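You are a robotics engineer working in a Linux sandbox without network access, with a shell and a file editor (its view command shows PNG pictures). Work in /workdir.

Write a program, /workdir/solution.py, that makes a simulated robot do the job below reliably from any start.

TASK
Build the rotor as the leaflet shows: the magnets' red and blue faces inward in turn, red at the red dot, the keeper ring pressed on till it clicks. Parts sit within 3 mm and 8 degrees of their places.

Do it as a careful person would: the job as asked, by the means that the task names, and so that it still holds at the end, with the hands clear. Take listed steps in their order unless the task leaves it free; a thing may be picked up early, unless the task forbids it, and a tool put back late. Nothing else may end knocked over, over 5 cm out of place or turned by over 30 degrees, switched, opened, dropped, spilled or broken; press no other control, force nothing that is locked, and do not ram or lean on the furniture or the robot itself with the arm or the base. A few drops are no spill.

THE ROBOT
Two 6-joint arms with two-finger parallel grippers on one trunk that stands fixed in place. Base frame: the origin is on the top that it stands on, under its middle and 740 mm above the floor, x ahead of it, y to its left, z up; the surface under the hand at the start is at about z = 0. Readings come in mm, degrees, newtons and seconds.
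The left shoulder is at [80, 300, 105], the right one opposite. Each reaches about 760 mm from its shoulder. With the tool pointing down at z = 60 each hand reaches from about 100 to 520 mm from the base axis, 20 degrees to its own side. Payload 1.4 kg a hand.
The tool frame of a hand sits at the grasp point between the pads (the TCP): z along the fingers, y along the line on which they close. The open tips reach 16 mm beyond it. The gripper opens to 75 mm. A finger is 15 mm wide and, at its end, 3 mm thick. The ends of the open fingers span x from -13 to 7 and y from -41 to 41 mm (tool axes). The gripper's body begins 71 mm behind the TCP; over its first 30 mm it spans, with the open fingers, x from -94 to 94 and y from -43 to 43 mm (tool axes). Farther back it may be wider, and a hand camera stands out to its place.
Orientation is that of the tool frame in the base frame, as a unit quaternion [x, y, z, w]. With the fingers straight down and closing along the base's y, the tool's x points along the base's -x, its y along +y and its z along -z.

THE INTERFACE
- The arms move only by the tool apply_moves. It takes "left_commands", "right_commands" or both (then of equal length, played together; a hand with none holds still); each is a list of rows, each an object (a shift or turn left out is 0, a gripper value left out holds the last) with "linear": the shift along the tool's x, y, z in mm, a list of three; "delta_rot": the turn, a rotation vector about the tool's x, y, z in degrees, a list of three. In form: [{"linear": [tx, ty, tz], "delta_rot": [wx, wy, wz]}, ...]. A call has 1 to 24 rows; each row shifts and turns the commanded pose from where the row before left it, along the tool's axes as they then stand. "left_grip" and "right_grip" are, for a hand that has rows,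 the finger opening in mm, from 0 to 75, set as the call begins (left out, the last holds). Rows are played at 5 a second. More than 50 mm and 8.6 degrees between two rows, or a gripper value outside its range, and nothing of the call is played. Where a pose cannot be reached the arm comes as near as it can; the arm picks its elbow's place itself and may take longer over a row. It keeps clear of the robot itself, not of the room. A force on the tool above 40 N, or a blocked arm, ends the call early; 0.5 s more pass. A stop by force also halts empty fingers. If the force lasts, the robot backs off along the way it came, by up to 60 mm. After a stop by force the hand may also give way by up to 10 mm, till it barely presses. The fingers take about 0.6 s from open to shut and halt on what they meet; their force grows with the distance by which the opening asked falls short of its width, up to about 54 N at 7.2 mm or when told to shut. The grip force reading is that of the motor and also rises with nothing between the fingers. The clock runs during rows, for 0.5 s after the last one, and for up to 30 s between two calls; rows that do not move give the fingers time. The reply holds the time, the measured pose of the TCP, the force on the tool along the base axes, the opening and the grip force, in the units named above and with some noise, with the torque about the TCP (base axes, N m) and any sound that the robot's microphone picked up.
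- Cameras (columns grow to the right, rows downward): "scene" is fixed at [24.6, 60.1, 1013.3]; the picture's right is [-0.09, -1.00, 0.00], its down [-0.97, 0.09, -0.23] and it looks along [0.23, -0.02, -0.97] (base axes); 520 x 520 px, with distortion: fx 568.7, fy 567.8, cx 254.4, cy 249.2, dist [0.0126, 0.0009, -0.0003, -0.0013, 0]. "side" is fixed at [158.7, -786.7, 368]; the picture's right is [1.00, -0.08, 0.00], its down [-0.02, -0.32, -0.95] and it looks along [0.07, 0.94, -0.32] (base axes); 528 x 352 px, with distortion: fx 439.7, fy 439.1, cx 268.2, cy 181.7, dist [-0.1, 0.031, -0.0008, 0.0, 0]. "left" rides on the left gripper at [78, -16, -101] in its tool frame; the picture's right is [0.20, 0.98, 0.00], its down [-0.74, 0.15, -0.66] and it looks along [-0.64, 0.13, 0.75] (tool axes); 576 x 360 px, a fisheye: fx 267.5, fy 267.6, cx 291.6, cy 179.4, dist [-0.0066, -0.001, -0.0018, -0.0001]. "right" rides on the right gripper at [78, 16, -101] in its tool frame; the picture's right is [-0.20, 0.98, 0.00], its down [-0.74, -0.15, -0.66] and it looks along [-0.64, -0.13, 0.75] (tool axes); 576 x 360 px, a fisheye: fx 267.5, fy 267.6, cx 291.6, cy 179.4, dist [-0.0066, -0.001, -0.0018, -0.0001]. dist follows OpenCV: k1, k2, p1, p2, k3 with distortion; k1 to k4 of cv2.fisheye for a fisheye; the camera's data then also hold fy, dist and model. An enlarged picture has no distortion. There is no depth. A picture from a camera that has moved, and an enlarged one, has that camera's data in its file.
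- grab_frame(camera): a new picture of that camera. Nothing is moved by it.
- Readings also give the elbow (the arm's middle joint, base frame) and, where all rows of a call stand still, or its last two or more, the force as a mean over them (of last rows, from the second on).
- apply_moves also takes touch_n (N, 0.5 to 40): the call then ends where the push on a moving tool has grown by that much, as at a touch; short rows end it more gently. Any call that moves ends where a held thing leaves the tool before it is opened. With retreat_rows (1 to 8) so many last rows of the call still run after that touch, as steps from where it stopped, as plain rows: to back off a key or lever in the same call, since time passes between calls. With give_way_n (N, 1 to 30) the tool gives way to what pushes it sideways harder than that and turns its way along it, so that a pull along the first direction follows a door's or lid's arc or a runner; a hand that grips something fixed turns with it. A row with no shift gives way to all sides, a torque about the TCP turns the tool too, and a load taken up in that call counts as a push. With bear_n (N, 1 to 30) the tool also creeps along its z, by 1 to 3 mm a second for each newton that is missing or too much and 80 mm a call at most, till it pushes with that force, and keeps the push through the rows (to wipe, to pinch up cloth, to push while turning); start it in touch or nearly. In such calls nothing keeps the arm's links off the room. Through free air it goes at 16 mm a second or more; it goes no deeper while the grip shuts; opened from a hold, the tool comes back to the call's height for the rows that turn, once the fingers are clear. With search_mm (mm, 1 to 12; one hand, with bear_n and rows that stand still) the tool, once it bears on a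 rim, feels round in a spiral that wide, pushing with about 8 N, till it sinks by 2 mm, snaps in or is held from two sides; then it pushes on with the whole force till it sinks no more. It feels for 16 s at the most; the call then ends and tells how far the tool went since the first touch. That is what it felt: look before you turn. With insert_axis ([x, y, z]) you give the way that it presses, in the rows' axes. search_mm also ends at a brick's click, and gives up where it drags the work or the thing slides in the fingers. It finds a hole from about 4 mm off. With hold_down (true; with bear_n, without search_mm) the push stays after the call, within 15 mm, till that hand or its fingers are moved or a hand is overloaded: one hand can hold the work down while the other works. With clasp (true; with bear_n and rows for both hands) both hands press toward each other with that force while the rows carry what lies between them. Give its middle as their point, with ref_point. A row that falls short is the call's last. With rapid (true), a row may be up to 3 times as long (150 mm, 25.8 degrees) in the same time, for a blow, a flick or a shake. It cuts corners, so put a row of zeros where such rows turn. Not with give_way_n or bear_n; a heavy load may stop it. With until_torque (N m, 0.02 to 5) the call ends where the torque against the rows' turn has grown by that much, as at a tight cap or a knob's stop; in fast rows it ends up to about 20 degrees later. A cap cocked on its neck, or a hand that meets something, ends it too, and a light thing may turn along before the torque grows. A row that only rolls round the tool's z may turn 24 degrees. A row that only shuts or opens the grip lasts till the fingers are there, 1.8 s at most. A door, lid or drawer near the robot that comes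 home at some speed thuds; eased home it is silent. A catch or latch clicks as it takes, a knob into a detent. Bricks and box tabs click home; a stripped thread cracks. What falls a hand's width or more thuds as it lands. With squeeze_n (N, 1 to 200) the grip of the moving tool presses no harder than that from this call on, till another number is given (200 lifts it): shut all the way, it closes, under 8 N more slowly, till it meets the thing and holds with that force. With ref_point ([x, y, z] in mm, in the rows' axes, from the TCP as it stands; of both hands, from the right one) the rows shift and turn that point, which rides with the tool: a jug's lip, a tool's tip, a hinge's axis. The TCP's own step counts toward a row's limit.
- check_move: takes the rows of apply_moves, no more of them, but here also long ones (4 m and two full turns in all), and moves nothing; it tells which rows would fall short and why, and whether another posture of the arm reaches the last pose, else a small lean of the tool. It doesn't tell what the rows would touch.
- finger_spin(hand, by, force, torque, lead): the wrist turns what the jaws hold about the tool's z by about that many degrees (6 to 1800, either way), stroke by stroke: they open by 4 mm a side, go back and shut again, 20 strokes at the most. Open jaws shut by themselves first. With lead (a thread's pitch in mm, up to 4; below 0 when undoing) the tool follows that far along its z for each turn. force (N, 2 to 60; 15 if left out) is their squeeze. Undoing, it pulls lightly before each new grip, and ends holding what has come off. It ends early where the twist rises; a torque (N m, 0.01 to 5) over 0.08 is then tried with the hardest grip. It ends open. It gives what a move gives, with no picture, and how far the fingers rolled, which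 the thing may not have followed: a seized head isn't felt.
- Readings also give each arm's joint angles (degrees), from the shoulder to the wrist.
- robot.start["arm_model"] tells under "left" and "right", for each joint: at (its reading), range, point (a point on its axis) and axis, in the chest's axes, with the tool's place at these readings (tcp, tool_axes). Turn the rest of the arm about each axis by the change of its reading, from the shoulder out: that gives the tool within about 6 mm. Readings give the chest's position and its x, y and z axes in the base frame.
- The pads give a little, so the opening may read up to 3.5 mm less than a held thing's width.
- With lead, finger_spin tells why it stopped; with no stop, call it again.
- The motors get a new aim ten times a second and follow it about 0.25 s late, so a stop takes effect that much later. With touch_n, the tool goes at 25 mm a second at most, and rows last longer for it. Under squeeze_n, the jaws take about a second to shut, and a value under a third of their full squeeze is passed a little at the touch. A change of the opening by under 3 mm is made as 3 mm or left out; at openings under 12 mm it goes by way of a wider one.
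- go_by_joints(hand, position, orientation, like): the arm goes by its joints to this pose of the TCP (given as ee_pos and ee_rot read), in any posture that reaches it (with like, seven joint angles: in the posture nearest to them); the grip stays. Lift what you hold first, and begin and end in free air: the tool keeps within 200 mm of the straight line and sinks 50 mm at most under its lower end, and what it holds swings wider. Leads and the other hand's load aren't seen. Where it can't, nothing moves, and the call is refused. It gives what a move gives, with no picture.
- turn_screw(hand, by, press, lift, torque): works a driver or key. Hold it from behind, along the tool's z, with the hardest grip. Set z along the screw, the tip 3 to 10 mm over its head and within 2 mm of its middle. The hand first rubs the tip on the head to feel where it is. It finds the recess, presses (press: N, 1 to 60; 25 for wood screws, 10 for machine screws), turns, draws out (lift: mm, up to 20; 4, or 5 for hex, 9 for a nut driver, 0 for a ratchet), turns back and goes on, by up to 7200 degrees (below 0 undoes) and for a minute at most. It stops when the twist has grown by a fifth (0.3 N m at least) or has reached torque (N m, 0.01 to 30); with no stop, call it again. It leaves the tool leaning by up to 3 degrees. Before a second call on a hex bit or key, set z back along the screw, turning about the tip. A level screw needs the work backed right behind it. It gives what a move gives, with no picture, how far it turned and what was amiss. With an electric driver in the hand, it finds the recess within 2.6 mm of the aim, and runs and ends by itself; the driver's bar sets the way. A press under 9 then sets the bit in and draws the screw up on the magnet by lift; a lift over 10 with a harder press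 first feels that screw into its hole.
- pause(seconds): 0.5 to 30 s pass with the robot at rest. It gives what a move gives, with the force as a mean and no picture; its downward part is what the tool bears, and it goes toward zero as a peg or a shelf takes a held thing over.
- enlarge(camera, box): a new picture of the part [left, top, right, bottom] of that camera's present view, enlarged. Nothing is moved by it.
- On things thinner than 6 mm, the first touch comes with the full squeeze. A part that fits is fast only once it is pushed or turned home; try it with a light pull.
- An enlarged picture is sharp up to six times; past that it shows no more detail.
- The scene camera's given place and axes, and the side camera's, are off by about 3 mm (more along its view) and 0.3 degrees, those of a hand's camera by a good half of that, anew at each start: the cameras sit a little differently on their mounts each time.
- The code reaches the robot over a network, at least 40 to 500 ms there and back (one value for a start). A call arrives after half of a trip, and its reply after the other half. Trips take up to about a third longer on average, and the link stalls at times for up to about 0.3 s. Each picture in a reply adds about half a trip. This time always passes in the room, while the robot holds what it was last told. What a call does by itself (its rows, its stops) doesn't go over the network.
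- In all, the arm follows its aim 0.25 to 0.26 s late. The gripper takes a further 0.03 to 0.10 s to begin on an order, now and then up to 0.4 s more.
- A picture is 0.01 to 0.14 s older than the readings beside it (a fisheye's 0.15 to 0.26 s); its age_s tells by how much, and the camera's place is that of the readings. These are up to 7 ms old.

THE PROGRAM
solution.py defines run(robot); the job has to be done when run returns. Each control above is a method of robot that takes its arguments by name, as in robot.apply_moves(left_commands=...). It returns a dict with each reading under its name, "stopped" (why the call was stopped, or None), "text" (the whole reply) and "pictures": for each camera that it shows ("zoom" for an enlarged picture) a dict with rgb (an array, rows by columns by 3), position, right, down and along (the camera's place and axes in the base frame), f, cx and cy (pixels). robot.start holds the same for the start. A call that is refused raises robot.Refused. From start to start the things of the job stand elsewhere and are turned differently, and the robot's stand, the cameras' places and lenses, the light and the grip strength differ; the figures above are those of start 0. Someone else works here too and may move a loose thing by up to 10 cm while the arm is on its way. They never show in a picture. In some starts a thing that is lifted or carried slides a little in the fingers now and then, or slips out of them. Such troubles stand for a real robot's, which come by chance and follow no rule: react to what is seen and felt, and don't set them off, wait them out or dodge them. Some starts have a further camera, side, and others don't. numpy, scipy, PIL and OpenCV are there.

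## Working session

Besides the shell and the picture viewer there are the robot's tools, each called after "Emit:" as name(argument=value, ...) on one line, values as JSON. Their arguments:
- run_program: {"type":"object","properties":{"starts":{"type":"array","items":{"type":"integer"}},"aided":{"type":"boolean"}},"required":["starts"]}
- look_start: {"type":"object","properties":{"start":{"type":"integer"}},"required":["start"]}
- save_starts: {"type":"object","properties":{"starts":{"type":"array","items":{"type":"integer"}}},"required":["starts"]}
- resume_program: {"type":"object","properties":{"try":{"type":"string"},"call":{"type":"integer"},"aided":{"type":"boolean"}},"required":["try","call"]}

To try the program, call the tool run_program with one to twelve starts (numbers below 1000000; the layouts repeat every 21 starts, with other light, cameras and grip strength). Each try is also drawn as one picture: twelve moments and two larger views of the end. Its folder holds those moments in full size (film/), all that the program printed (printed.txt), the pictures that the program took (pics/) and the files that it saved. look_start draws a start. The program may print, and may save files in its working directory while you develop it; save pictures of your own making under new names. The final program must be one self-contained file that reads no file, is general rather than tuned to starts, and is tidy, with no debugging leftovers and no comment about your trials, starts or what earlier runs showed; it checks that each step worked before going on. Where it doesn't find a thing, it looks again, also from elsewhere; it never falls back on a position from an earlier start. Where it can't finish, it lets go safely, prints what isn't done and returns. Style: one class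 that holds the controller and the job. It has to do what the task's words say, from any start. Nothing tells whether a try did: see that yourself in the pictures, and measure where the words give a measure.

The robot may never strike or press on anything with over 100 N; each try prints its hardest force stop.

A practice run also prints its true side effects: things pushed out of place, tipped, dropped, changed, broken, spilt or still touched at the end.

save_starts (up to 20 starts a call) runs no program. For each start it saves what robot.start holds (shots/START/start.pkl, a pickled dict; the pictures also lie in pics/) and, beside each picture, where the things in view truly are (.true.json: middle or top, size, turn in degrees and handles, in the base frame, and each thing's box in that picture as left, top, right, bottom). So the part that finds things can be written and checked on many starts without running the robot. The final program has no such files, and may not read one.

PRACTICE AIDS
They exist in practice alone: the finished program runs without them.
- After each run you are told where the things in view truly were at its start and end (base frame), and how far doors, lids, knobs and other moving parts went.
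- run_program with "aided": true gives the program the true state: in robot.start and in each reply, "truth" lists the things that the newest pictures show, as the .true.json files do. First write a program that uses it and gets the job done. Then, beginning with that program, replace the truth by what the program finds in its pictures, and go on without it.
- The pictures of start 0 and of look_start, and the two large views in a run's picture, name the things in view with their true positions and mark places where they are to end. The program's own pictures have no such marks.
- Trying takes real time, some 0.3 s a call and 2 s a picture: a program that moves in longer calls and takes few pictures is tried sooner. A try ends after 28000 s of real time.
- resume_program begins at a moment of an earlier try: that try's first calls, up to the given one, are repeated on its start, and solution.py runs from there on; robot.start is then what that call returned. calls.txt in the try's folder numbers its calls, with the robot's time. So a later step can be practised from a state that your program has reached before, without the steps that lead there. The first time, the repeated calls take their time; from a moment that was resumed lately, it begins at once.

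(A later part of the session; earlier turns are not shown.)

```bash
cd /workdir; ls dev; wc -l dev/p*.py; cat dev/p1_head.py; cat dev/build.py
```

```text
an1.py
base.py
build.py
cam.py
lg.sh
m.png
m2.png
mont.py
off.py
old_p4.py
p1_head.py
p2_vision.py
p3_motion.py
p4_job.py
p5_dbg.py
plot.py
sum.py
t1.py
t2.py
t_col.py
t_conv.py
t_fing.py
t_fing2.py
t_held.py
t_lean.py
t_reach.py
t_scene.py
t_search.py
t_settle.py
vis.py
x1.py
x2.py
x3.py
x4.py
x5.py
  135 dev/p1_head.py
  305 dev/p2_vision.py
  260 dev/p3_motion.py
  489 dev/p4_job.py
   86 dev/p5_dbg.py
   14 dev/plot.py
 1289 total
"""Builds the ten-pole rotor: steel ring on the jig, ten magnets in turn, keeper pressed on.

The arms' readings are off by millimetres and degrees, so every grasp and every
insertion is steered by the hand's camera: the edges of the known parts are fitted
in its picture, which gives the hand's true pose beside them.
Lengths are in mm and angles in degrees.
"""
from itertools import product
from operator import itemgetter
from types import SimpleNamespace

import cv2
import numpy as np
from scipy.ndimage import gaussian_filter1d
from scipy.optimize import linear_sum_assignment
from scipy.spatial.transform import Rotation
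import pickle, time  #DBG

HANDS = ('left', 'right')
SIDE = {'left': 1, 'right': -1}
JOINTS = [0, 1, 3, 4, 5, 6]
FRICTION = np.array([0.3, 0.9, 0.45, 0.55, 0.55, 0.45])  # how far each joint trails its aim, at first guess
UP = np.array([0.0, 0.0, 1.0])
TIP = np.array([0.0, 0.0, 16.0])  # middle of the fingertips in the tool frame

# The parts. Radii of the ten-sided hub are measured to its flats.
PLATE_HALF, PLATE_TOP = 80.0, 10.0
HUB_TOP, HUB_TOP_R, HUB_SHOULDER, HUB_R = 26.0, 41.0, 22.5, 44.2
DOT_AT, DOT_R = 31.3, 6.5
RING_IN, RING_OUT, RING_FLANGE, RING_HEIGHT, FLANGE_HEIGHT = 51.5, 56.5, 63.0, 30.0, 3.0
RING_TOP = PLATE_TOP + RING_HEIGHT
KEEPER_IN, KEEPER_OUT, KEEPER_HEIGHT = 45.0, 61.0, 12.0
RACK_HALF, RACK_THICK, SLOTS, SLOT_Z = (20.0, 112.0), 3.5, (-80, -40, 0, 40, 80), 20.0
MAGNET_HALF = np.array([2.5, 12.0, 15.0])  # its x points out of the red face
POCKET_R, POLES = 47.4, 10
ORDER = (0, 2, 4, 6, 8, 1, 3, 5, 7, 9)  # the pockets as the leaflet fills them; 0 is at the red dot

CLEAR = 72.0  # fingertip height at which a held part passes over everything
MAGNET_GRIP = 6.5  # how far the fingertips reach down on it
RING = SimpleNamespace(name='ring', radius=54.0, height=RING_HEIGHT, wall=5.0, grip=16.0, seat=PLATE_TOP, hover=22.0)
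KEEPER = SimpleNamespace(name='keeper', radius=53.0, height=KEEPER_HEIGHT, wall=16.0, grip=9.0, seat=35.0, hover=10.0)
PRESS_R = 48.5  # where the fingertips press on the keeper
LEANS = (0, 7, -7, 14, -14, 21, -21)

# Colour changes met on crossing an edge outward, and the colour classes of pixels.
TO_DARK = np.full(3, -1 / 3)
TO_GREEN = np.array([-1.0, 1.0, 0.0])
OFF_BLUE = np.array([0.0, 1.0, -1.0])
OFF_YELLOW = np.array([-0.6, 0.0, 0.6])
OFF_STEEL = np.array([-0.5, 0.0, -0.5])
BLUE_TO_RED = np.array([0.7, 0.0, -0.7])
GREEN, WHITE, RED, BLUE, WOOD, YELLOW = np.eye(6)


class Unfinished(Exception):
    """A step failed for good."""


class Missed(Exception):
    """A step failed and may be tried again."""


def rot(vector):
    return cv2.Rodrigues(np.radians(np.asarray(vector, float)))[0]


def rotvec(matrix):
    return Rotation.from_matrix(matrix).as_rotvec(degrees=True)


def turn(yaw):
    return rot(UP * yaw)


def down(yaw):
    """Tool axes with the fingers down, closing along the heading yaw + 90."""
    return turn(yaw) @ np.diag([-1.0, 1.0, -1.0])


def heading(vector):
    return np.degrees(np.arctan2(vector[1], vector[0]))


def wrap(angle):
    return (angle + 180) % 360 - 180


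def frame(p, R):
    T = np.eye(4)
    T[:3, :3], T[:3, 3] = R, p
    return T


def level(T, z=None):
    """The frame T with its z upright; at that height if one is given."""
    return frame(T[:3, 3] if z is None else [*T[:2, 3], z], turn(heading(T[:, 0])))


def tilt(T):
    return np.degrees(np.arccos(min(1, abs(T[2, 2]))))


def at_tip(p, yaw, lean=0.0):
    """The tool with its fingertips at p, leaning about the line on which they close."""
    R = down(yaw) @ rot([0, lean, 0])
    return frame(np.asarray(p) - R @ TIP, R)


def shifted(T, shift):
    return frame(T[:3, 3] + shift, T[:3, :3])


def tip_height(T):
    """How high the lowest corner of the fingertips is with the tool at T."""
    return carry(T, TIP)[2] - 5.5 * abs(T[2, 0])


def at_height(T, z):
    """The tool frame T moved up or down till its fingertips are at z."""
    return shifted(T, UP * (z - tip_height(T)))


def grid(T, reach, step):
    """Shifts along the axes of the frame T, up to reach each way."""
    axes = [np.linspace(-r, r, 2 * round(r / step) + 1) for r in reach]
    return np.array(list(product(*axes))) @ T[:3, :3].T


def carry(T, points):
    return np.asarray(points) @ T[:3, :3].T + T[:3, 3]


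inv, norm, first = np.linalg.inv, np.linalg.norm, itemgetter(0)


import sys,re
final='final' in sys.argv
job=[a for a in sys.argv[1:] if a.endswith('.py')] or ['dev/p4_job.py']
if 'dev/p4_job.py' not in job and 'only' not in sys.argv: job=['dev/p4_job.py']+job
parts=['dev/p1_head.py','dev/p3_motion.py','dev/p2_vision.py']+job+([] if final else ['dev/p5_dbg.py'])
s=''.join(open(p).read() for p in parts)+'\ndef run(robot):\n    RotorBuilder(robot).run()\n'
for a in sys.argv[1:]:
    if a.endswith('.pkl'):
        import base64,zlib
        s=s.replace('RESUME = None','RESUME = %r'%base64.b64encode(zlib.compress(open(a,'rb').read())))
if final: s=''.join(l for l in s.splitlines(True) if '#DBG' not in l)
open('solution.py','w').write(s); compile(s,'solution.py','exec')
```

```bash
cd /workdir; cat dev/p3_motion.py
```

```text
class RotorBuilder:
    """The controller of both arms and the job."""

    def __init__(self, robot):
        self.robot = robot
        self.robot = Counted(robot)  #DBG
        if RESUME: return self.dbg_load()  #DBG
        self.lenses = robot.start['pictures']
        self.clicked = False
        self.plan = {}
        self.arms = {hand: self.make_arm(hand, robot.start) for hand in HANDS}
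        self.note(robot.start)
        for arm in self.arms.values():
            arm.aim = arm.read
        self.jig = None
        self.racks = []
        self.ring_on = False
        self.filled = set()

    # ------------------------------------------------------------------ arms

    def make_arm(self, hand, start):
        model, chest = start['arm_model'][hand], np.array(start['chest position'])
        axes = np.array(model['axis'])[JOINTS]
        tool = frame(model['tcp'] + chest, Rotation.from_matrix(np.array(model['tool_axes']).T).as_matrix())
        read = frame(start[hand + '_ee_pos'], tool[:3, :3])
        return SimpleNamespace(
            name=hand, side=SIDE[hand], tool=tool, at=np.array(model['at'])[JOINTS],
            limits=np.array(model['range'])[JOINTS], points=np.array(model['point'])[JOINTS] + chest,
            axes=axes / norm(axes, axis=1, keepdims=True),
            mount=inv(read) @ self.camera_frame(start['pictures'][hand]),
            mount_fix=np.eye(4),  # how the camera truly sits, as told by the fingers in its picture
            offset=np.zeros(6),  # true joint angles less the read ones
            offsets={},  # the same as last measured at each fixed part
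            friction=FRICTION.copy(), lead=np.zeros(6),  # how far each joint trails, and which way it last went
            bias=np.zeros(6),  # what the aim needs beyond friction, as for a load
            load=None,  # where the held part was taken, and the tool's frame there
            parked=False, adrift=False)  # whether a stop has left the aim uncertain

    @staticmethod
    def forward(arm, q):
        """The tool's frame and the Jacobian at these joint angles."""
        T, axes, points = np.eye(4), [], []
        for axis, point, angle in zip(arm.axes, arm.points, q - arm.at):
            axes.append(T[:3, :3] @ axis)
            points.append(carry(T, point))
            R = rot(axis * angle)
            T = T @ frame(point - R @ point, R)
        T = T @ arm.tool
        return T, np.c_[np.radians(np.cross(axes, T[:3, 3] - points)), axes].T

    def inverse(self, arm, target, q):
        q = np.array(q, float)
        for _ in range(40):
            T, J = self.forward(arm, q)
            error = np.r_[target[:3, 3] - T[:3, 3], rotvec(target[:3, :3] @ T[:3, :3].T)]
            if abs(error).max() < 1e-3:
                break
            step = np.linalg.lstsq(J, error, rcond=None)[0]
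            q[:5] += step[:5] * min(1, 15 / (abs(step[:5]).max() + 1e-9))
            q[5] += step[5]
        q[5] = wrap(q[5])
        return q

    def margin(self, arm, target):
        """How far the joints stay from their ends with the tool at target."""
        q = self.inverse(arm, target, arm.at)
        if norm(self.forward(arm, q)[0][:3, 3] - target[:3, 3]) > 1:
            return -180.0
        q = q - arm.offset
        return min((q - arm.limits[:, 0]).min(), (arm.limits[:, 1] - q).min())

    def note(self, reply):
        self.reply = reply
        self.clicked |= any(sound in str(reply.get('heard')) for sound in ('snap', 'click'))
        for hand, arm in self.arms.items():
            arm.read = frame(reply[hand + '_ee_pos'], Rotation.from_quat(reply[hand + '_ee_rot']).as_matrix())
            arm.q = self.inverse(arm, arm.read, np.array(reply[hand + '_joint angles'])[JOINTS])
            arm.width = reply[hand + '_gripper_width']

    def pose(self, arm):
        """Where the tool truly is, as far as known."""
        return self.forward(arm, arm.q + arm.offset)[0]

    def play(self, aims, grip=None, **options):
        """Sends the hands named in aims through those frames. False if the robot stopped them."""
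        for begin in range(0, len(next(iter(aims.values()))), 24):
            call = dict(options)
            for hand, frames in aims.items():
                arm, rows = self.arms[hand], []
                for T in frames[begin:begin + 24]:
                    step, arm.aim = inv(arm.aim) @ T, T
                    rows.append({'linear': step[:3, 3].tolist(), 'delta_rot': rotvec(step[:3, :3]).tolist()})
                call[hand + '_commands'] = rows
                if grip is not None:
                    call[hand + '_grip'] = float(grip)
            self.note(self.robot.apply_moves(**call))
            self.dbg_call(aims, grip)  #DBG
            if self.reply['stopped'] or 'bear_n' in options or 'out of reach' in self.reply['text']:
                for hand in aims:
                    self.arms[hand].aim, self.arms[hand].adrift = self.arms[hand].read, True
            for arm in self.arms.values():
                if arm.load and arm.width < 1.5:
                    arm.load = None
                    raise Missed('a part slipped out of the fingers')
            if self.reply['stopped']:
                return False
        return True

    def route(self, arm, target, step):
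        """Aims that lead the tool straight to target, each ahead by the friction of the joints that move."""
        q0 = arm.q + arm.offset
        q1 = self.inverse(arm, target, q0)
        p0, p1 = self.pose(arm)[:3, 3], target[:3, 3]
        swing = abs(q1[5] - q0[5]) + abs(q1[0] - q0[0]) + norm(q1[1:4].sum() - q0[1:4].sum()) + abs(q1[4] - q0[4])
        count = int(np.ceil(max(norm(p1 - p0) / step, swing / 6.5, 1)))
        aims, q, arm.lead = [], q0, np.zeros(6)
        for share in np.arange(1, count + 1) / count:
            R = self.forward(arm, q0 + (q1 - q0) * share)[0][:3, :3]
            ahead = self.inverse(arm, frame(p0 + (p1 - p0) * share, R), q)
            arm.lead = np.clip(arm.lead + (ahead - q) / 0.15, -1, 1)
            q = ahead
            aims.append(self.forward(arm, q - arm.offset + arm.bias + arm.lead * arm.friction)[0])
        return self.shorten(arm.aim, aims + aims[-1:])

    @staticmethod
    def shorten(before, aims):
        """Splits steps that are too long for one row."""
        result = []
        for T in aims:
            step = inv(before) @ T
            shift, swing = step[:3, 3], rotvec(step[:3, :3])
            count = int(max(norm(shift) / 48, norm(swing) / 8.3)) + 1
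            result += [before @ frame(shift * k / count, rot(swing * k / count)) for k in range(1, count + 1)]
            before = T
        return result

    def move(self, arm, target, step=35.0, grip=None):
        return self.play({arm.name: self.route(arm, target, step)}, grip)

    def settle(self, arm, target, within=0.8, tries=5, step=10.0):
        """Moves in free air till the tool is that near target (twice that in height), learning how the joints trail."""
        for attempt in range(tries):
            pose = self.pose(arm)
            if norm((pose - target)[:3, 3] * [1, 1, 0.5]) < within and norm(rotvec((inv(pose) @ target)[:3, :3])) < 2:
                break
            self.move(arm, target, step)
            short = np.clip(self.inverse(arm, target, arm.q) - arm.q - arm.offset, -1, 1)
            arm.bias = np.clip(arm.bias + 0.3 * short, -2.5, 2.5)
            arm.friction = np.clip(arm.friction + 0.2 * short * arm.lead, 0.4 * FRICTION, 1.8 * FRICTION)
            self.log('try', arm.name[0], attempt, (self.pose(arm) - target)[:3, 3], 'bias', arm.bias, 'fr', arm.friction * 10)  #DBG

    def set_grip(self, arm, width, rows=4, **options):
        self.play({arm.name: [arm.aim] * rows}, width, **options)
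        return arm.width

    def rise(self, arm, height, step=10.0, grip=None):
        """Straight up till the fingertips are at that height."""
        target = at_height(self.pose(arm), height)
        for _ in range(4):
            if tip_height(self.pose(arm)) > height - 4:
                break
            self.move(arm, target, step, grip)
            if not arm.adrift:
                break
            arm.aim = arm.read
        self.regain_aim(arm)

    def regain_aim(self, arm):
        """After a stop, in free air: gives the arm an aim that is known exactly."""
        if arm.adrift:
            aim = self.forward(arm, arm.q + arm.bias)[0]
            try:
                self.note(self.robot.go_by_joints(
                    hand=arm.name, position=aim[:3, 3].tolist(), like=self.reply[arm.name + '_joint angles'],
                    orientation=Rotation.from_matrix(aim[:3, :3]).as_quat().tolist()))
            except self.robot.Refused:
                return
            arm.aim, arm.adrift = aim, False

    def travel(self, arm, target, where=None, grip=None, alone=True):
        """Over the work to target; alone, the other arm makes way. where names the part it goes to."""
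        if alone:
            self.park(self.arms[HANDS[arm.side > 0]])
        self.rise(arm, CLEAR)
        arm.offset, arm.parked = arm.offsets.get(where, arm.offset), False
        self.move(arm, target, 35.0, grip)
        self.regain_aim(arm)

    def park(self, *arms):
        """Takes the hands out to the sides, clear of the work and of the overhead view."""
        routes = {}
        for arm in (arm for arm in arms if not arm.parked):
            self.rise(arm, CLEAR)
            spot, arm.parked = np.array([250.0, arm.side * 520.0, 150.0]), True
            routes[arm.name] = self.route(arm, frame(spot, down(arm.side * 45)), 42.0)
        if routes:
            longest = max(map(len, routes.values()))
            self.play({hand: aims + aims[-1:] * (longest - len(aims)) for hand, aims in routes.items()})

    def look(self, arm, points=None, masked=True):
        """The hand camera's view with the gripper masked out; enlarged round the points if given."""
        to_true = self.pose(arm) @ arm.mount_fix @ inv(arm.read)
        if points is None:
            picture = self.robot.grab_frame(camera=arm.name)['pictures'][arm.name]
        else:
            lens = self.lenses[arm.name]
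            box = self.box_round(lens, to_true @ arm.read @ arm.mount, points)
            picture = self.robot.enlarge(camera=arm.name, box=box)['pictures']['zoom']
        view = self.make_view(picture, to_true @ self.camera_frame(picture))
        for body in self.gripper_bodies(arm.width) if masked else ():
            self.cover(view, carry(self.pose(arm), body))
        self.dbg_look(arm, view)  #DBG
        return view

    def box_round(self, lens, pose, points):
        uv = self.project(lens, carry(inv(pose), points))
        height, width = lens['rgb'].shape[:2]
        middle, half = (uv.min(0) + uv.max(0)) / 2, max(np.ptp(uv, axis=0).max() / 2 + 8, 45)
        low = np.clip(middle - half, 0, [width - 40, height - 40])
        high = np.clip(middle + half, low + 40, [width, height])
        return [int(v) for v in (*low, *high)]

    def look_down(self, points=None):
        """The overhead camera's view; enlarged round the points if given."""
        if points is None:
            picture = self.robot.grab_frame(camera='scene')['pictures']['scene']
        else:
            lens = self.lenses['scene']
            box = self.box_round(lens, self.camera_frame(lens), points)
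            picture = self.robot.enlarge(camera='scene', box=box)['pictures']['zoom']
        view = self.make_view(picture, self.camera_frame(picture))
        self.dbg_look(None, view)  #DBG
        return view

    @staticmethod
    def gripper_bodies(width):
        """Convex bodies in the tool frame that hold the fingers and the gripper's front."""
        sections = [(6.2, -6.2, 16.3, 3.3), (6.5, -24, -4, 6.8), (7, -45, -28, 15), (10, -70, -56, 36)]
        bodies = [[(x, side * (width / 2 + y), z) for front, back, z, thick in pair
                   for x in (front, back) for y in (-0.4, thick)]
                  for side in (1, -1) for pair in zip(sections, sections[1:])]
        return bodies + [[(x, y + dy, z) for x in (-60, 14) for dy in (0, 22) for z in (-54, -90)]
                         for y in range(-66, 66, 22)]

    def calibrate_camera(self, arm):
        """Finds how the hand's camera sits from the edges of the open fingers."""
        view = self.make_view(self.lenses[arm.name], arm.mount)
        seen, quality = self.fit(view, lambda eye: self.finger_edges(arm.width), np.eye(4),
                                 [3, 3, 3, 0.2, 0.2, 0.2], 6)
        if quality > 0.5:
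            arm.mount_fix = inv(seen)

    def register(self, arm, where, place, seen):
        """Corrects the arm's joint offsets, given that the part at place was seen at seen."""
        true = place @ inv(seen) @ self.pose(arm)
        self.log('register', true[:3, 3] - self.pose(arm)[:3, 3], rotvec(true[:3, :3] @ self.pose(arm)[:3, :3].T))  #DBG
        arm.offset = arm.offsets[where] = self.inverse(arm, true, arm.q) - arm.q
```

```bash
cd /workdir; cat dev/p2_vision.py
```

```text
    # ------------------------------------------------------------------ pictures

    @staticmethod
    def camera_frame(picture):
        axes = np.array([picture['right'], picture['down'], picture['along']]).T
        return frame(picture['position'], Rotation.from_matrix(axes).as_matrix())

    @staticmethod
    def project(lens, points):
        """Pixels of points given in the camera's frame."""
        x, y, z = np.moveaxis(points, -1, 0)
        if lens.get('model') == 'fisheye':
            r = np.hypot(x, y) + 1e-9
            angle = np.arctan2(r, z)
            scale = angle * np.polyval([*lens['dist'][::-1], 1], angle ** 2) / r
            a, b = x * scale, y * scale
        else:
            a, b = np.clip([x, y] / np.maximum(z, 1e-3), -4, 4)
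            if lens.get('dist') is not None:
                k1, k2, p1, p2, k3 = lens['dist']
                r2 = a * a + b * b
                scale = np.polyval([k3, k2, k1, 1], r2)
                a, b = (a * scale + 2 * p1 * a * b + p2 * (r2 + 2 * a * a),
                        b * scale + 2 * p2 * a * b + p1 * (r2 + 2 * b * b))
        return np.stack([lens['cx'] + lens['f'] * a, lens['cy'] + lens.get('fy', lens['f']) * b], -1)

    @staticmethod
    def sample(image, pixels):
        """The image at the given pixels; zero outside it."""
        flat = pixels.reshape(-1, 2).astype(np.float32)
        padded = np.pad(flat, ((0, 1024 - len(flat) % 1024), (0, 0))).reshape(-1, 1024, 2)
        values = cv2.remap(image, padded, None, cv2.INTER_LINEAR).reshape((-1,) + image.shape[2:])
        return values[:len(flat)].reshape(pixels.shape[:-1] + image.shape[2:])

    def make_view(self, picture, pose):
        """A picture with its camera's pose, its colour classes (-1 to 1) and a mask of usable pixels."""
        rgb = np.asarray(picture['rgb'], np.float32)
        r, g, b = np.moveaxis(cv2.GaussianBlur(rgb, (0, 0), 0.7), -1, 0)
        level = (r + g + b) / 3 + 10
        low, high = np.minimum(np.minimum(r, g), b), np.maximum(np.maximum(r, g), b)
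        rg, gb = (r - g) / level, (g - b) / level
        classes = np.dstack([
            (-rg - 0.2) / 0.1,
            np.minimum((low - 110) / 30, (0.3 - (high - low) / level) / 0.1),
            (np.minimum(rg, rg + gb) - 0.45) / 0.15,
            (np.minimum(-gb, -rg - gb) - 0.3) / 0.12,
            np.min([(rg - 0.02) / 0.05, (0.45 - rg) / 0.1, (gb - 0.08) / 0.06, (0.36 - gb) / 0.07], axis=0),
            np.minimum((gb - 0.36) / 0.07, (rg + 0.12) / 0.08)])
        clear = np.zeros(rgb.shape[:2], np.float32)
        clear[4:-4, 4:-4] = 1
        return SimpleNamespace(lens=picture, rgb=rgb, classes=np.clip(classes, -1, 1), clear=clear, pose=pose)

    def pixels(self, view, points):
        return self.project(view.lens, carry(inv(view.pose), points))

    def cover(self, view, points):
        """Masks out the convex body with these corners."""
        outline = cv2.convexHull(np.round(self.pixels(view, points)).astype(np.int32))
        cv2.fillConvexPoly(view.clear, outline, 0)

    def match(self, view, template, around, reach, yaws=(0,), step=2.0):
        """Slides a colour template over the table. Gives the best score and that frame."""
        points, weights = template
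        n = int(reach / step)
        pad = int(np.hypot(*points[:, :2].T).max() / step) + 2
        axis = np.arange(-n - pad, n + pad + 1) * step
        layers = {}
        for z in np.unique(points[:, 2]):
            plane = np.stack(np.meshgrid(around[0] + axis, around[1] + axis, [z], indexing='ij'), -1)[:, :, 0]
            uv = self.pixels(view, plane)
            clear = self.sample(view.clear, uv)
            layers[z] = clear, [clear * self.sample(c.copy(), uv) for c in np.moveaxis(view.classes, -1, 0)]
        best = (-np.inf, None)
        for yaw in yaws:
            total, seen = np.zeros((2, 2 * n + 1, 2 * n + 1), np.float32)
            cells = np.round(points @ turn(yaw).T / step).astype(int) + pad
            for (i, j, _), z, weight in zip(cells, points[:, 2], weights):
                window = np.s_[i:i + 2 * n + 1, j:j + 2 * n + 1]
                for k in np.flatnonzero(weight):
                    total += np.float32(weight[k]) * layers[z][1][k][window]
                seen += np.float32(abs(weight).sum()) * layers[z][0][window]
            score = total / np.maximum(seen, 0.55 * abs(weights).sum())
            i, j = np.unravel_index(score.argmax(), score.shape)
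            if score[i, j] > best[0]:
                best = (score[i, j], frame([around[0] + (i - n) * step, around[1] + (j - n) * step, 0], turn(yaw)))
        return best

    def search(self, view, edges, place, shifts, width=0.35):
        """Of place moved by each of the shifts, the frame at which the edges show most plainly, and a score up to 1."""
        inside, outside = (self.pixels(view, carry(place, edges[:, :3] + side * edges[:, 6:9]) + shifts[:, None])
                           for side in (-width, width))
        change = np.sum((self.sample(view.rgb, outside) - self.sample(view.rgb, inside)) * edges[:, 9:], -1)
        clear = self.sample(view.clear, inside)
        score = (np.clip(change / 50, 0, 1) * clear).sum(1) / np.maximum(clear.sum(1), 0.5 * len(edges))
        return score.max(), shifted(place, shifts[score.argmax()])

    def find_edges(self, view, local, edges, reach):
        """Seeks each model edge across itself, within reach pixels. local: the model in the camera's frame."""
        uv, along, out = (self.project(view.lens, carry(local, edges[:, :3] + 0.3 * shift))
                          for shift in (0, edges[:, 3:6], edges[:, 6:9]))
        along = (along - uv) / (norm(along - uv, axis=1, keepdims=True) + 1e-9)
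        across = along[:, ::-1] * [-1, 1]
        across *= np.where(np.sum(across * (out - uv), 1) < 0, -1, 1)[:, None]
        steps = np.arange(-reach - 2, reach + 2.1, 0.5)
        scan = uv[:, None] + across[:, None] * steps[:, None]
        profile = np.mean([self.sample(view.rgb, scan + k * along[:, None]) for k in (-1, 0, 1)], axis=0)
        slope = 2 * gaussian_filter1d(np.einsum('nsc,nc->ns', profile, edges[:, 9:]), 1.6, order=1, mode='nearest')
        before, here, after, steps = slope[:, :-2], slope[:, 1:-1], slope[:, 2:], steps[1:-1]
        peak = (here >= before) & (here > after) & (here > 3) & (abs(steps) <= reach)
        peak &= self.sample(view.clear, scan[:, 1:-1]) > 0.5
        best = np.where(peak, here * np.exp(-(steps / reach) ** 2), 0).argmax(1)
        at = np.arange(len(uv)), best
        fine = 0.25 * (before[at] - after[at]) / np.minimum(before[at] - 2 * here[at] + after[at], -1e-6)
        seen = self.sample(view.clear, uv) > 0.5
        return uv + across * (steps[best] + fine)[:, None], across, seen, seen & peak[at]

    def fit(self, view, model, place, sigma, reach, start=None, pivot=None):
        """Fits a part's edges. place is its expected frame, sigma how far it may be from that along
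        and about its own axes (turning about pivot), reach how far the search begins (mm).
        Gives its frame as the view sees it and the share of its visible edges that were found."""
        pivot = frame(np.zeros(3) if pivot is None else carry(inv(place), pivot), np.eye(3))
        base, back, sigma = inv(view.pose) @ place @ pivot, inv(pivot), np.asarray(sigma, float)

        def local(x):
            return base @ frame(x[:3], rot(x[3:])) @ back

        def misses(x):
            return np.sum((self.project(view.lens, carry(local(x), points)) - found) * across, 1)

        begin = back @ inv(place) @ (place if start is None else start) @ pivot
        x = np.r_[begin[:3, 3], rotvec(begin[:3, :3])]
        widest = reach * view.lens['f'] / norm(local(x)[:3, 3])
        for scan in np.geomspace(max(widest, 3), 2, 7):
            edges = model(inv(local(x))[:3, 3])
            found, across, seen, hit = self.find_edges(view, local(x), edges, scan)
            points, found, across = edges[hit, :3], found[hit], across[hit]
            spread = max(0.6, scan / 3.5)
            for _ in range(3):
                miss = misses(x)
                J = np.array([misses(x + 1e-3 * d) - miss for d in np.eye(6)]).T * 1e3
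                weight = 0.1 / (spread ** 2 + miss ** 2)
                x -= np.linalg.solve(J.T @ (J * weight[:, None]) + np.diag(sigma ** -2),
                                     J.T @ (weight * miss) + x / sigma ** 2)
        quality = np.sum(abs(misses(x)) < 1.2) / max(seen.sum(), 0.25 * len(edges))
        self.dbg_fit(view, local(x), edges, seen, hit, misses(x), x, quality)  #DBG
        return view.pose @ local(x), quality

    # ------------------------------------------------------------------ models of the parts

    @staticmethod
    def circle(radius, z, count):
        angles = np.linspace(0, 2 * np.pi, count, endpoint=False)
        return np.c_[radius * np.cos(angles), radius * np.sin(angles), np.full(count, z)]

    @staticmethod
    def line_edge(middle, half, out, colour, step=2.0):
        """Edge rows (point, tangent, outward, colour change) from middle - half to middle + half."""
        half = np.asarray(half, float)
        spots = np.linspace(-1, 1, max(2, int(2 * norm(half) / step) + 1))[:, None]
        return np.c_[middle + spots * half, np.tile(np.r_[half / norm(half), out, colour], (len(spots), 1))]

    def round_edge(self, radius, z, sense, colour, step=2.5):
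        """Edge rows of a circle whose outward is away from its axis (sense 1) or toward it (-1)."""
        points = self.circle(radius, z, int(2 * np.pi * radius / step))
        radial = points * [1, 1, 0] / radius
        return np.c_[points, np.cross(UP, radial), sense * radial, np.tile(colour, (len(points), 1))]

    def slab_edges(self, half, foot, top, eye, colour):
        """The outline of a slab on the table."""
        edges = []
        for k in range(4):
            out, along = turn(90 * k).T[:2]
            middle = out * half[k % 2] + UP * (foot if eye @ out > half[k % 2] else top)
            edges.append(self.line_edge(middle, along * (half[1 - k % 2] - 3), out, colour, 3.0))
        return np.vstack(edges)

    @staticmethod
    def radius_at(points, eye, z):
        """How far from the axis the sight lines to these points pass the height z."""
        share = (z - points[:, 2]) / (eye[2] - points[:, 2])
        return norm((points + (eye - points) * share[:, None])[:, :2], axis=1)

    def finger_edges(self, width):
        """The outline of the dark fingers in the tool frame."""
        edges = []
        for side in (1, -1):
            for start, end, out in (((5.5, 0, 16), (-5.5, 0, 16), (0, -1, 1)), ((-5.5, 0, 16), (-22.7, 0, -4), (0, -1, 0)),
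                                    ((5.8, 2.8, 15), (5.85, 7.4, -11.2), (0, 1, 0)),
                                    ((5.85, 7.4, -11.2), (6.2, 14, -28), (0, 1, 0)),
                                    ((5.5, 0.3, 16), (5.5, 2.2, 16), (1, 0, 1))):
                start, end, out = np.add([start, end, out], [[0, width / 2, 0]] * 2 + [[0, 0, 0]]) * [1, side, 1]
                half = (end - start) * 0.38
                edges.append(self.line_edge((start + end) / 2, half, out, -TO_DARK, min(1.5, norm(half) / 2.1)))
        return np.vstack(edges)

    def jig_edges(self, eye):
        hub = [self.round_edge(DOT_R, HUB_TOP, 1, 0.7 * TO_GREEN, 1.2) + np.r_[DOT_AT, np.zeros(11)]]
        for k in range(POLES):
            out, along = turn(36 * k).T[:2]
            top, shoulder = out * HUB_TOP_R + UP * HUB_TOP, out * HUB_R + UP * HUB_SHOULDER
            chamfer = np.cross(shoulder - eye, top - eye) @ along / norm(top - eye)
            if not 0 < chamfer < 1.8:
                hub.append(self.line_edge(top, along * 10, out, TO_DARK))
            if chamfer > 0 and eye @ out < HUB_R - 5 and k not in self.filled:
                hub.append(self.line_edge(shoulder, along * 9, out, TO_DARK))
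        hub, plate = np.vstack(hub), self.slab_edges((PLATE_HALF, PLATE_HALF), 1.5, PLATE_TOP - 1, eye, TO_GREEN)
        if self.ring_on:
            hub = hub[self.radius_at(hub[:, :3], eye, RING_TOP + 3) < (43 if self.filled else 50)]
            plate = plate[self.radius_at(plate[:, :3], eye, RING_TOP + 3) > KEEPER_OUT + 1]
        return np.vstack([hub, plate])

    def magnet_edges(self, eye, creases=False):
        """The outline of a magnet and the line where its two colours meet."""
        edges = []
        for a in range(3):
            b, c = (a + 1) % 3, (a + 2) % 3
            for sb, sc in ((1, 1), (1, -1), (-1, 1), (-1, -1)):
                faces = [sb * np.eye(3)[b], sc * np.eye(3)[c]]
                corner = sum(faces) * MAGNET_HALF
                shown = [(eye - corner) @ face > 0 for face in faces]
                out = np.cross(np.eye(3)[a], corner - eye)
                if creases and a == 0 and all(shown):
                    edges.append(self.line_edge(corner, [1.8, 0, 0], out * np.sign(out[2] * sc) / norm(out), 2 * TO_DARK, 0.5))
                if shown[0] == shown[1]:
                    continue
                out *= np.sign(out @ corner) / norm(out)
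                if a == 0:
                    edges += [self.line_edge(corner + [x, 0, 0], [0.6, 0, 0], out, colour, 0.4)
                              for x, colour in ((1.3, TO_GREEN), (-1.3, OFF_BLUE))]
                else:
                    edges.append(self.line_edge(corner, np.eye(3)[a] * (MAGNET_HALF[a] - 1.5), out,
                                                TO_GREEN if corner[0] > 0 else OFF_BLUE))
        for a, b in ((1, 2), (2, 1)):
            if abs(eye[a]) > MAGNET_HALF[a]:
                edges.append(self.line_edge(np.eye(3)[a] * np.sign(eye[a]) * MAGNET_HALF[a],
                                            np.eye(3)[b] * (MAGNET_HALF[b] - 1.5), [1, 0, 0], BLUE_TO_RED))
        return np.vstack(edges)

    def placed_edges(self, model, place, eye):
        """A model's edges when it stands at the frame place."""
        edges, R = model(carry(inv(place), eye)), place[:3, :3]
        return np.c_[carry(place, edges[:, :3]), edges[:, 3:6] @ R.T, edges[:, 6:9] @ R.T, edges[:, 9:]]

    def rack_edges(self, rack, eye):
        edges = [self.slab_edges(RACK_HALF, 0, RACK_THICK, eye, TO_GREEN)]
        for slot, red in rack.magnets.items():
            magnet = self.placed_edges(self.magnet_edges, self.slot_frame(slot, red), eye)
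            edges.append(magnet[magnet[:, 2] > SLOT_Z + 6])
        return np.vstack(edges)

    @staticmethod
    def slot_frame(slot, red):
        """A magnet's frame in its rack; red is the sign of the rack's x that its red face looks to."""
        return frame([0, slot, SLOT_Z], turn(0 if red > 0 else 180))

    def ring_edges(self, eye):
        """The steel ring: the edges where grey steel meets the table or its mirror image."""
        rim_in = self.round_edge(RING_IN + 0.4, RING_HEIGHT, -1, TO_GREEN)
        rim_out = self.round_edge(RING_OUT - 0.2, RING_HEIGHT, 1, TO_GREEN)
        flange = self.round_edge(RING_FLANGE, FLANGE_HEIGHT / 2, 1, TO_GREEN)
        rim_out = rim_out[self.radius_at(rim_out[:, :3], eye, FLANGE_HEIGHT) > RING_FLANGE + 1]
        flange = flange[self.radius_at(flange[:, :3], eye, RING_HEIGHT) > RING_OUT + 1.5]
        return np.vstack([rim_in, rim_out, flange])

    def steel_edges(self, eye):
        """The steel ring before any ground: the edges of its light rim and flange."""
        flange = self.round_edge(RING_FLANGE, FLANGE_HEIGHT - 1, 1, OFF_STEEL)
        return np.vstack([self.round_edge(RING_IN + 0.4, RING_HEIGHT, -1, OFF_STEEL),
                          self.round_edge(RING_OUT - 0.2, RING_HEIGHT, 1, OFF_STEEL),
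                          flange[self.radius_at(flange[:, :3], eye, RING_HEIGHT) > RING_OUT + 1.5]])

    def keeper_edges(self, eye):
        """The keeper's outline, outside and in."""
        edges = []
        for radius, sense, low in ((KEEPER_OUT, 1, 0.0), (KEEPER_IN, -1, KEEPER_HEIGHT - 4)):
            edge = self.round_edge(radius, KEEPER_HEIGHT, sense, OFF_YELLOW)
            edge[np.sum((eye - edge[:, :3]) * edge[:, 6:9], 1) > 0, 2] = low
            edges.append(edge)
        return np.vstack(edges)

    def template(self, name):
        """Points of a part and of its surround, each with the colour classes expected there."""
        ring = self.circle
        if name == 'jig':
            square = ring(1, 0, 40) / abs(ring(1, 0, 40)).max(1, keepdims=True)
            parts = [(ring(28, HUB_TOP, 20), WHITE), (ring(37, HUB_TOP, 40), WHITE),
                     (ring(3.5, HUB_TOP, 16) + [DOT_AT, 0, 0], RED), (ring(66, PLATE_TOP, 40), -(GREEN + WHITE) / 2),
                     (square * 75 + UP * PLATE_TOP, -GREEN), (square * 86, GREEN)]
        elif name == 'rack':
            def row(x):
                return np.c_[np.full(28, x), np.linspace(-108, 108, 28), np.full(28, 2.0)]
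            end = np.c_[np.linspace(-16, 16, 12), np.zeros(12), np.full(12, 2.0)]
            parts = [(row(x), WOOD - GREEN) for x in (-17, -13, 13, 17)] + [(row(x), GREEN) for x in (-24, 24)]
            parts += [(end + [0, y, 0], 2 * GREEN) for y in (-121, -116, 116, 121)]
            parts += [(end + [0, y, 0], WOOD - GREEN) for y in (-109, 109)]
        elif name == 'ring':
            parts = [(ring(54, RING_HEIGHT, 72), -2 * GREEN), (ring(60, FLANGE_HEIGHT, 48), -GREEN),
                     (ring(22, 0, 24), GREEN), (ring(45, RING_HEIGHT, 36), GREEN), (ring(72, FLANGE_HEIGHT, 48), GREEN),
                     (ring(54, FLANGE_HEIGHT, 24), -YELLOW)]
        else:
            parts = [(ring(r, KEEPER_HEIGHT, 48), YELLOW) for r in (48, 53, 58)]
            parts += [(ring(r, KEEPER_HEIGHT / 2, 48), -YELLOW) for r in (38, 68)]
        return (np.vstack([points for points, _ in parts]),
                np.vstack([np.tile(weight, (len(points), 1)) for points, weight in parts]))
```

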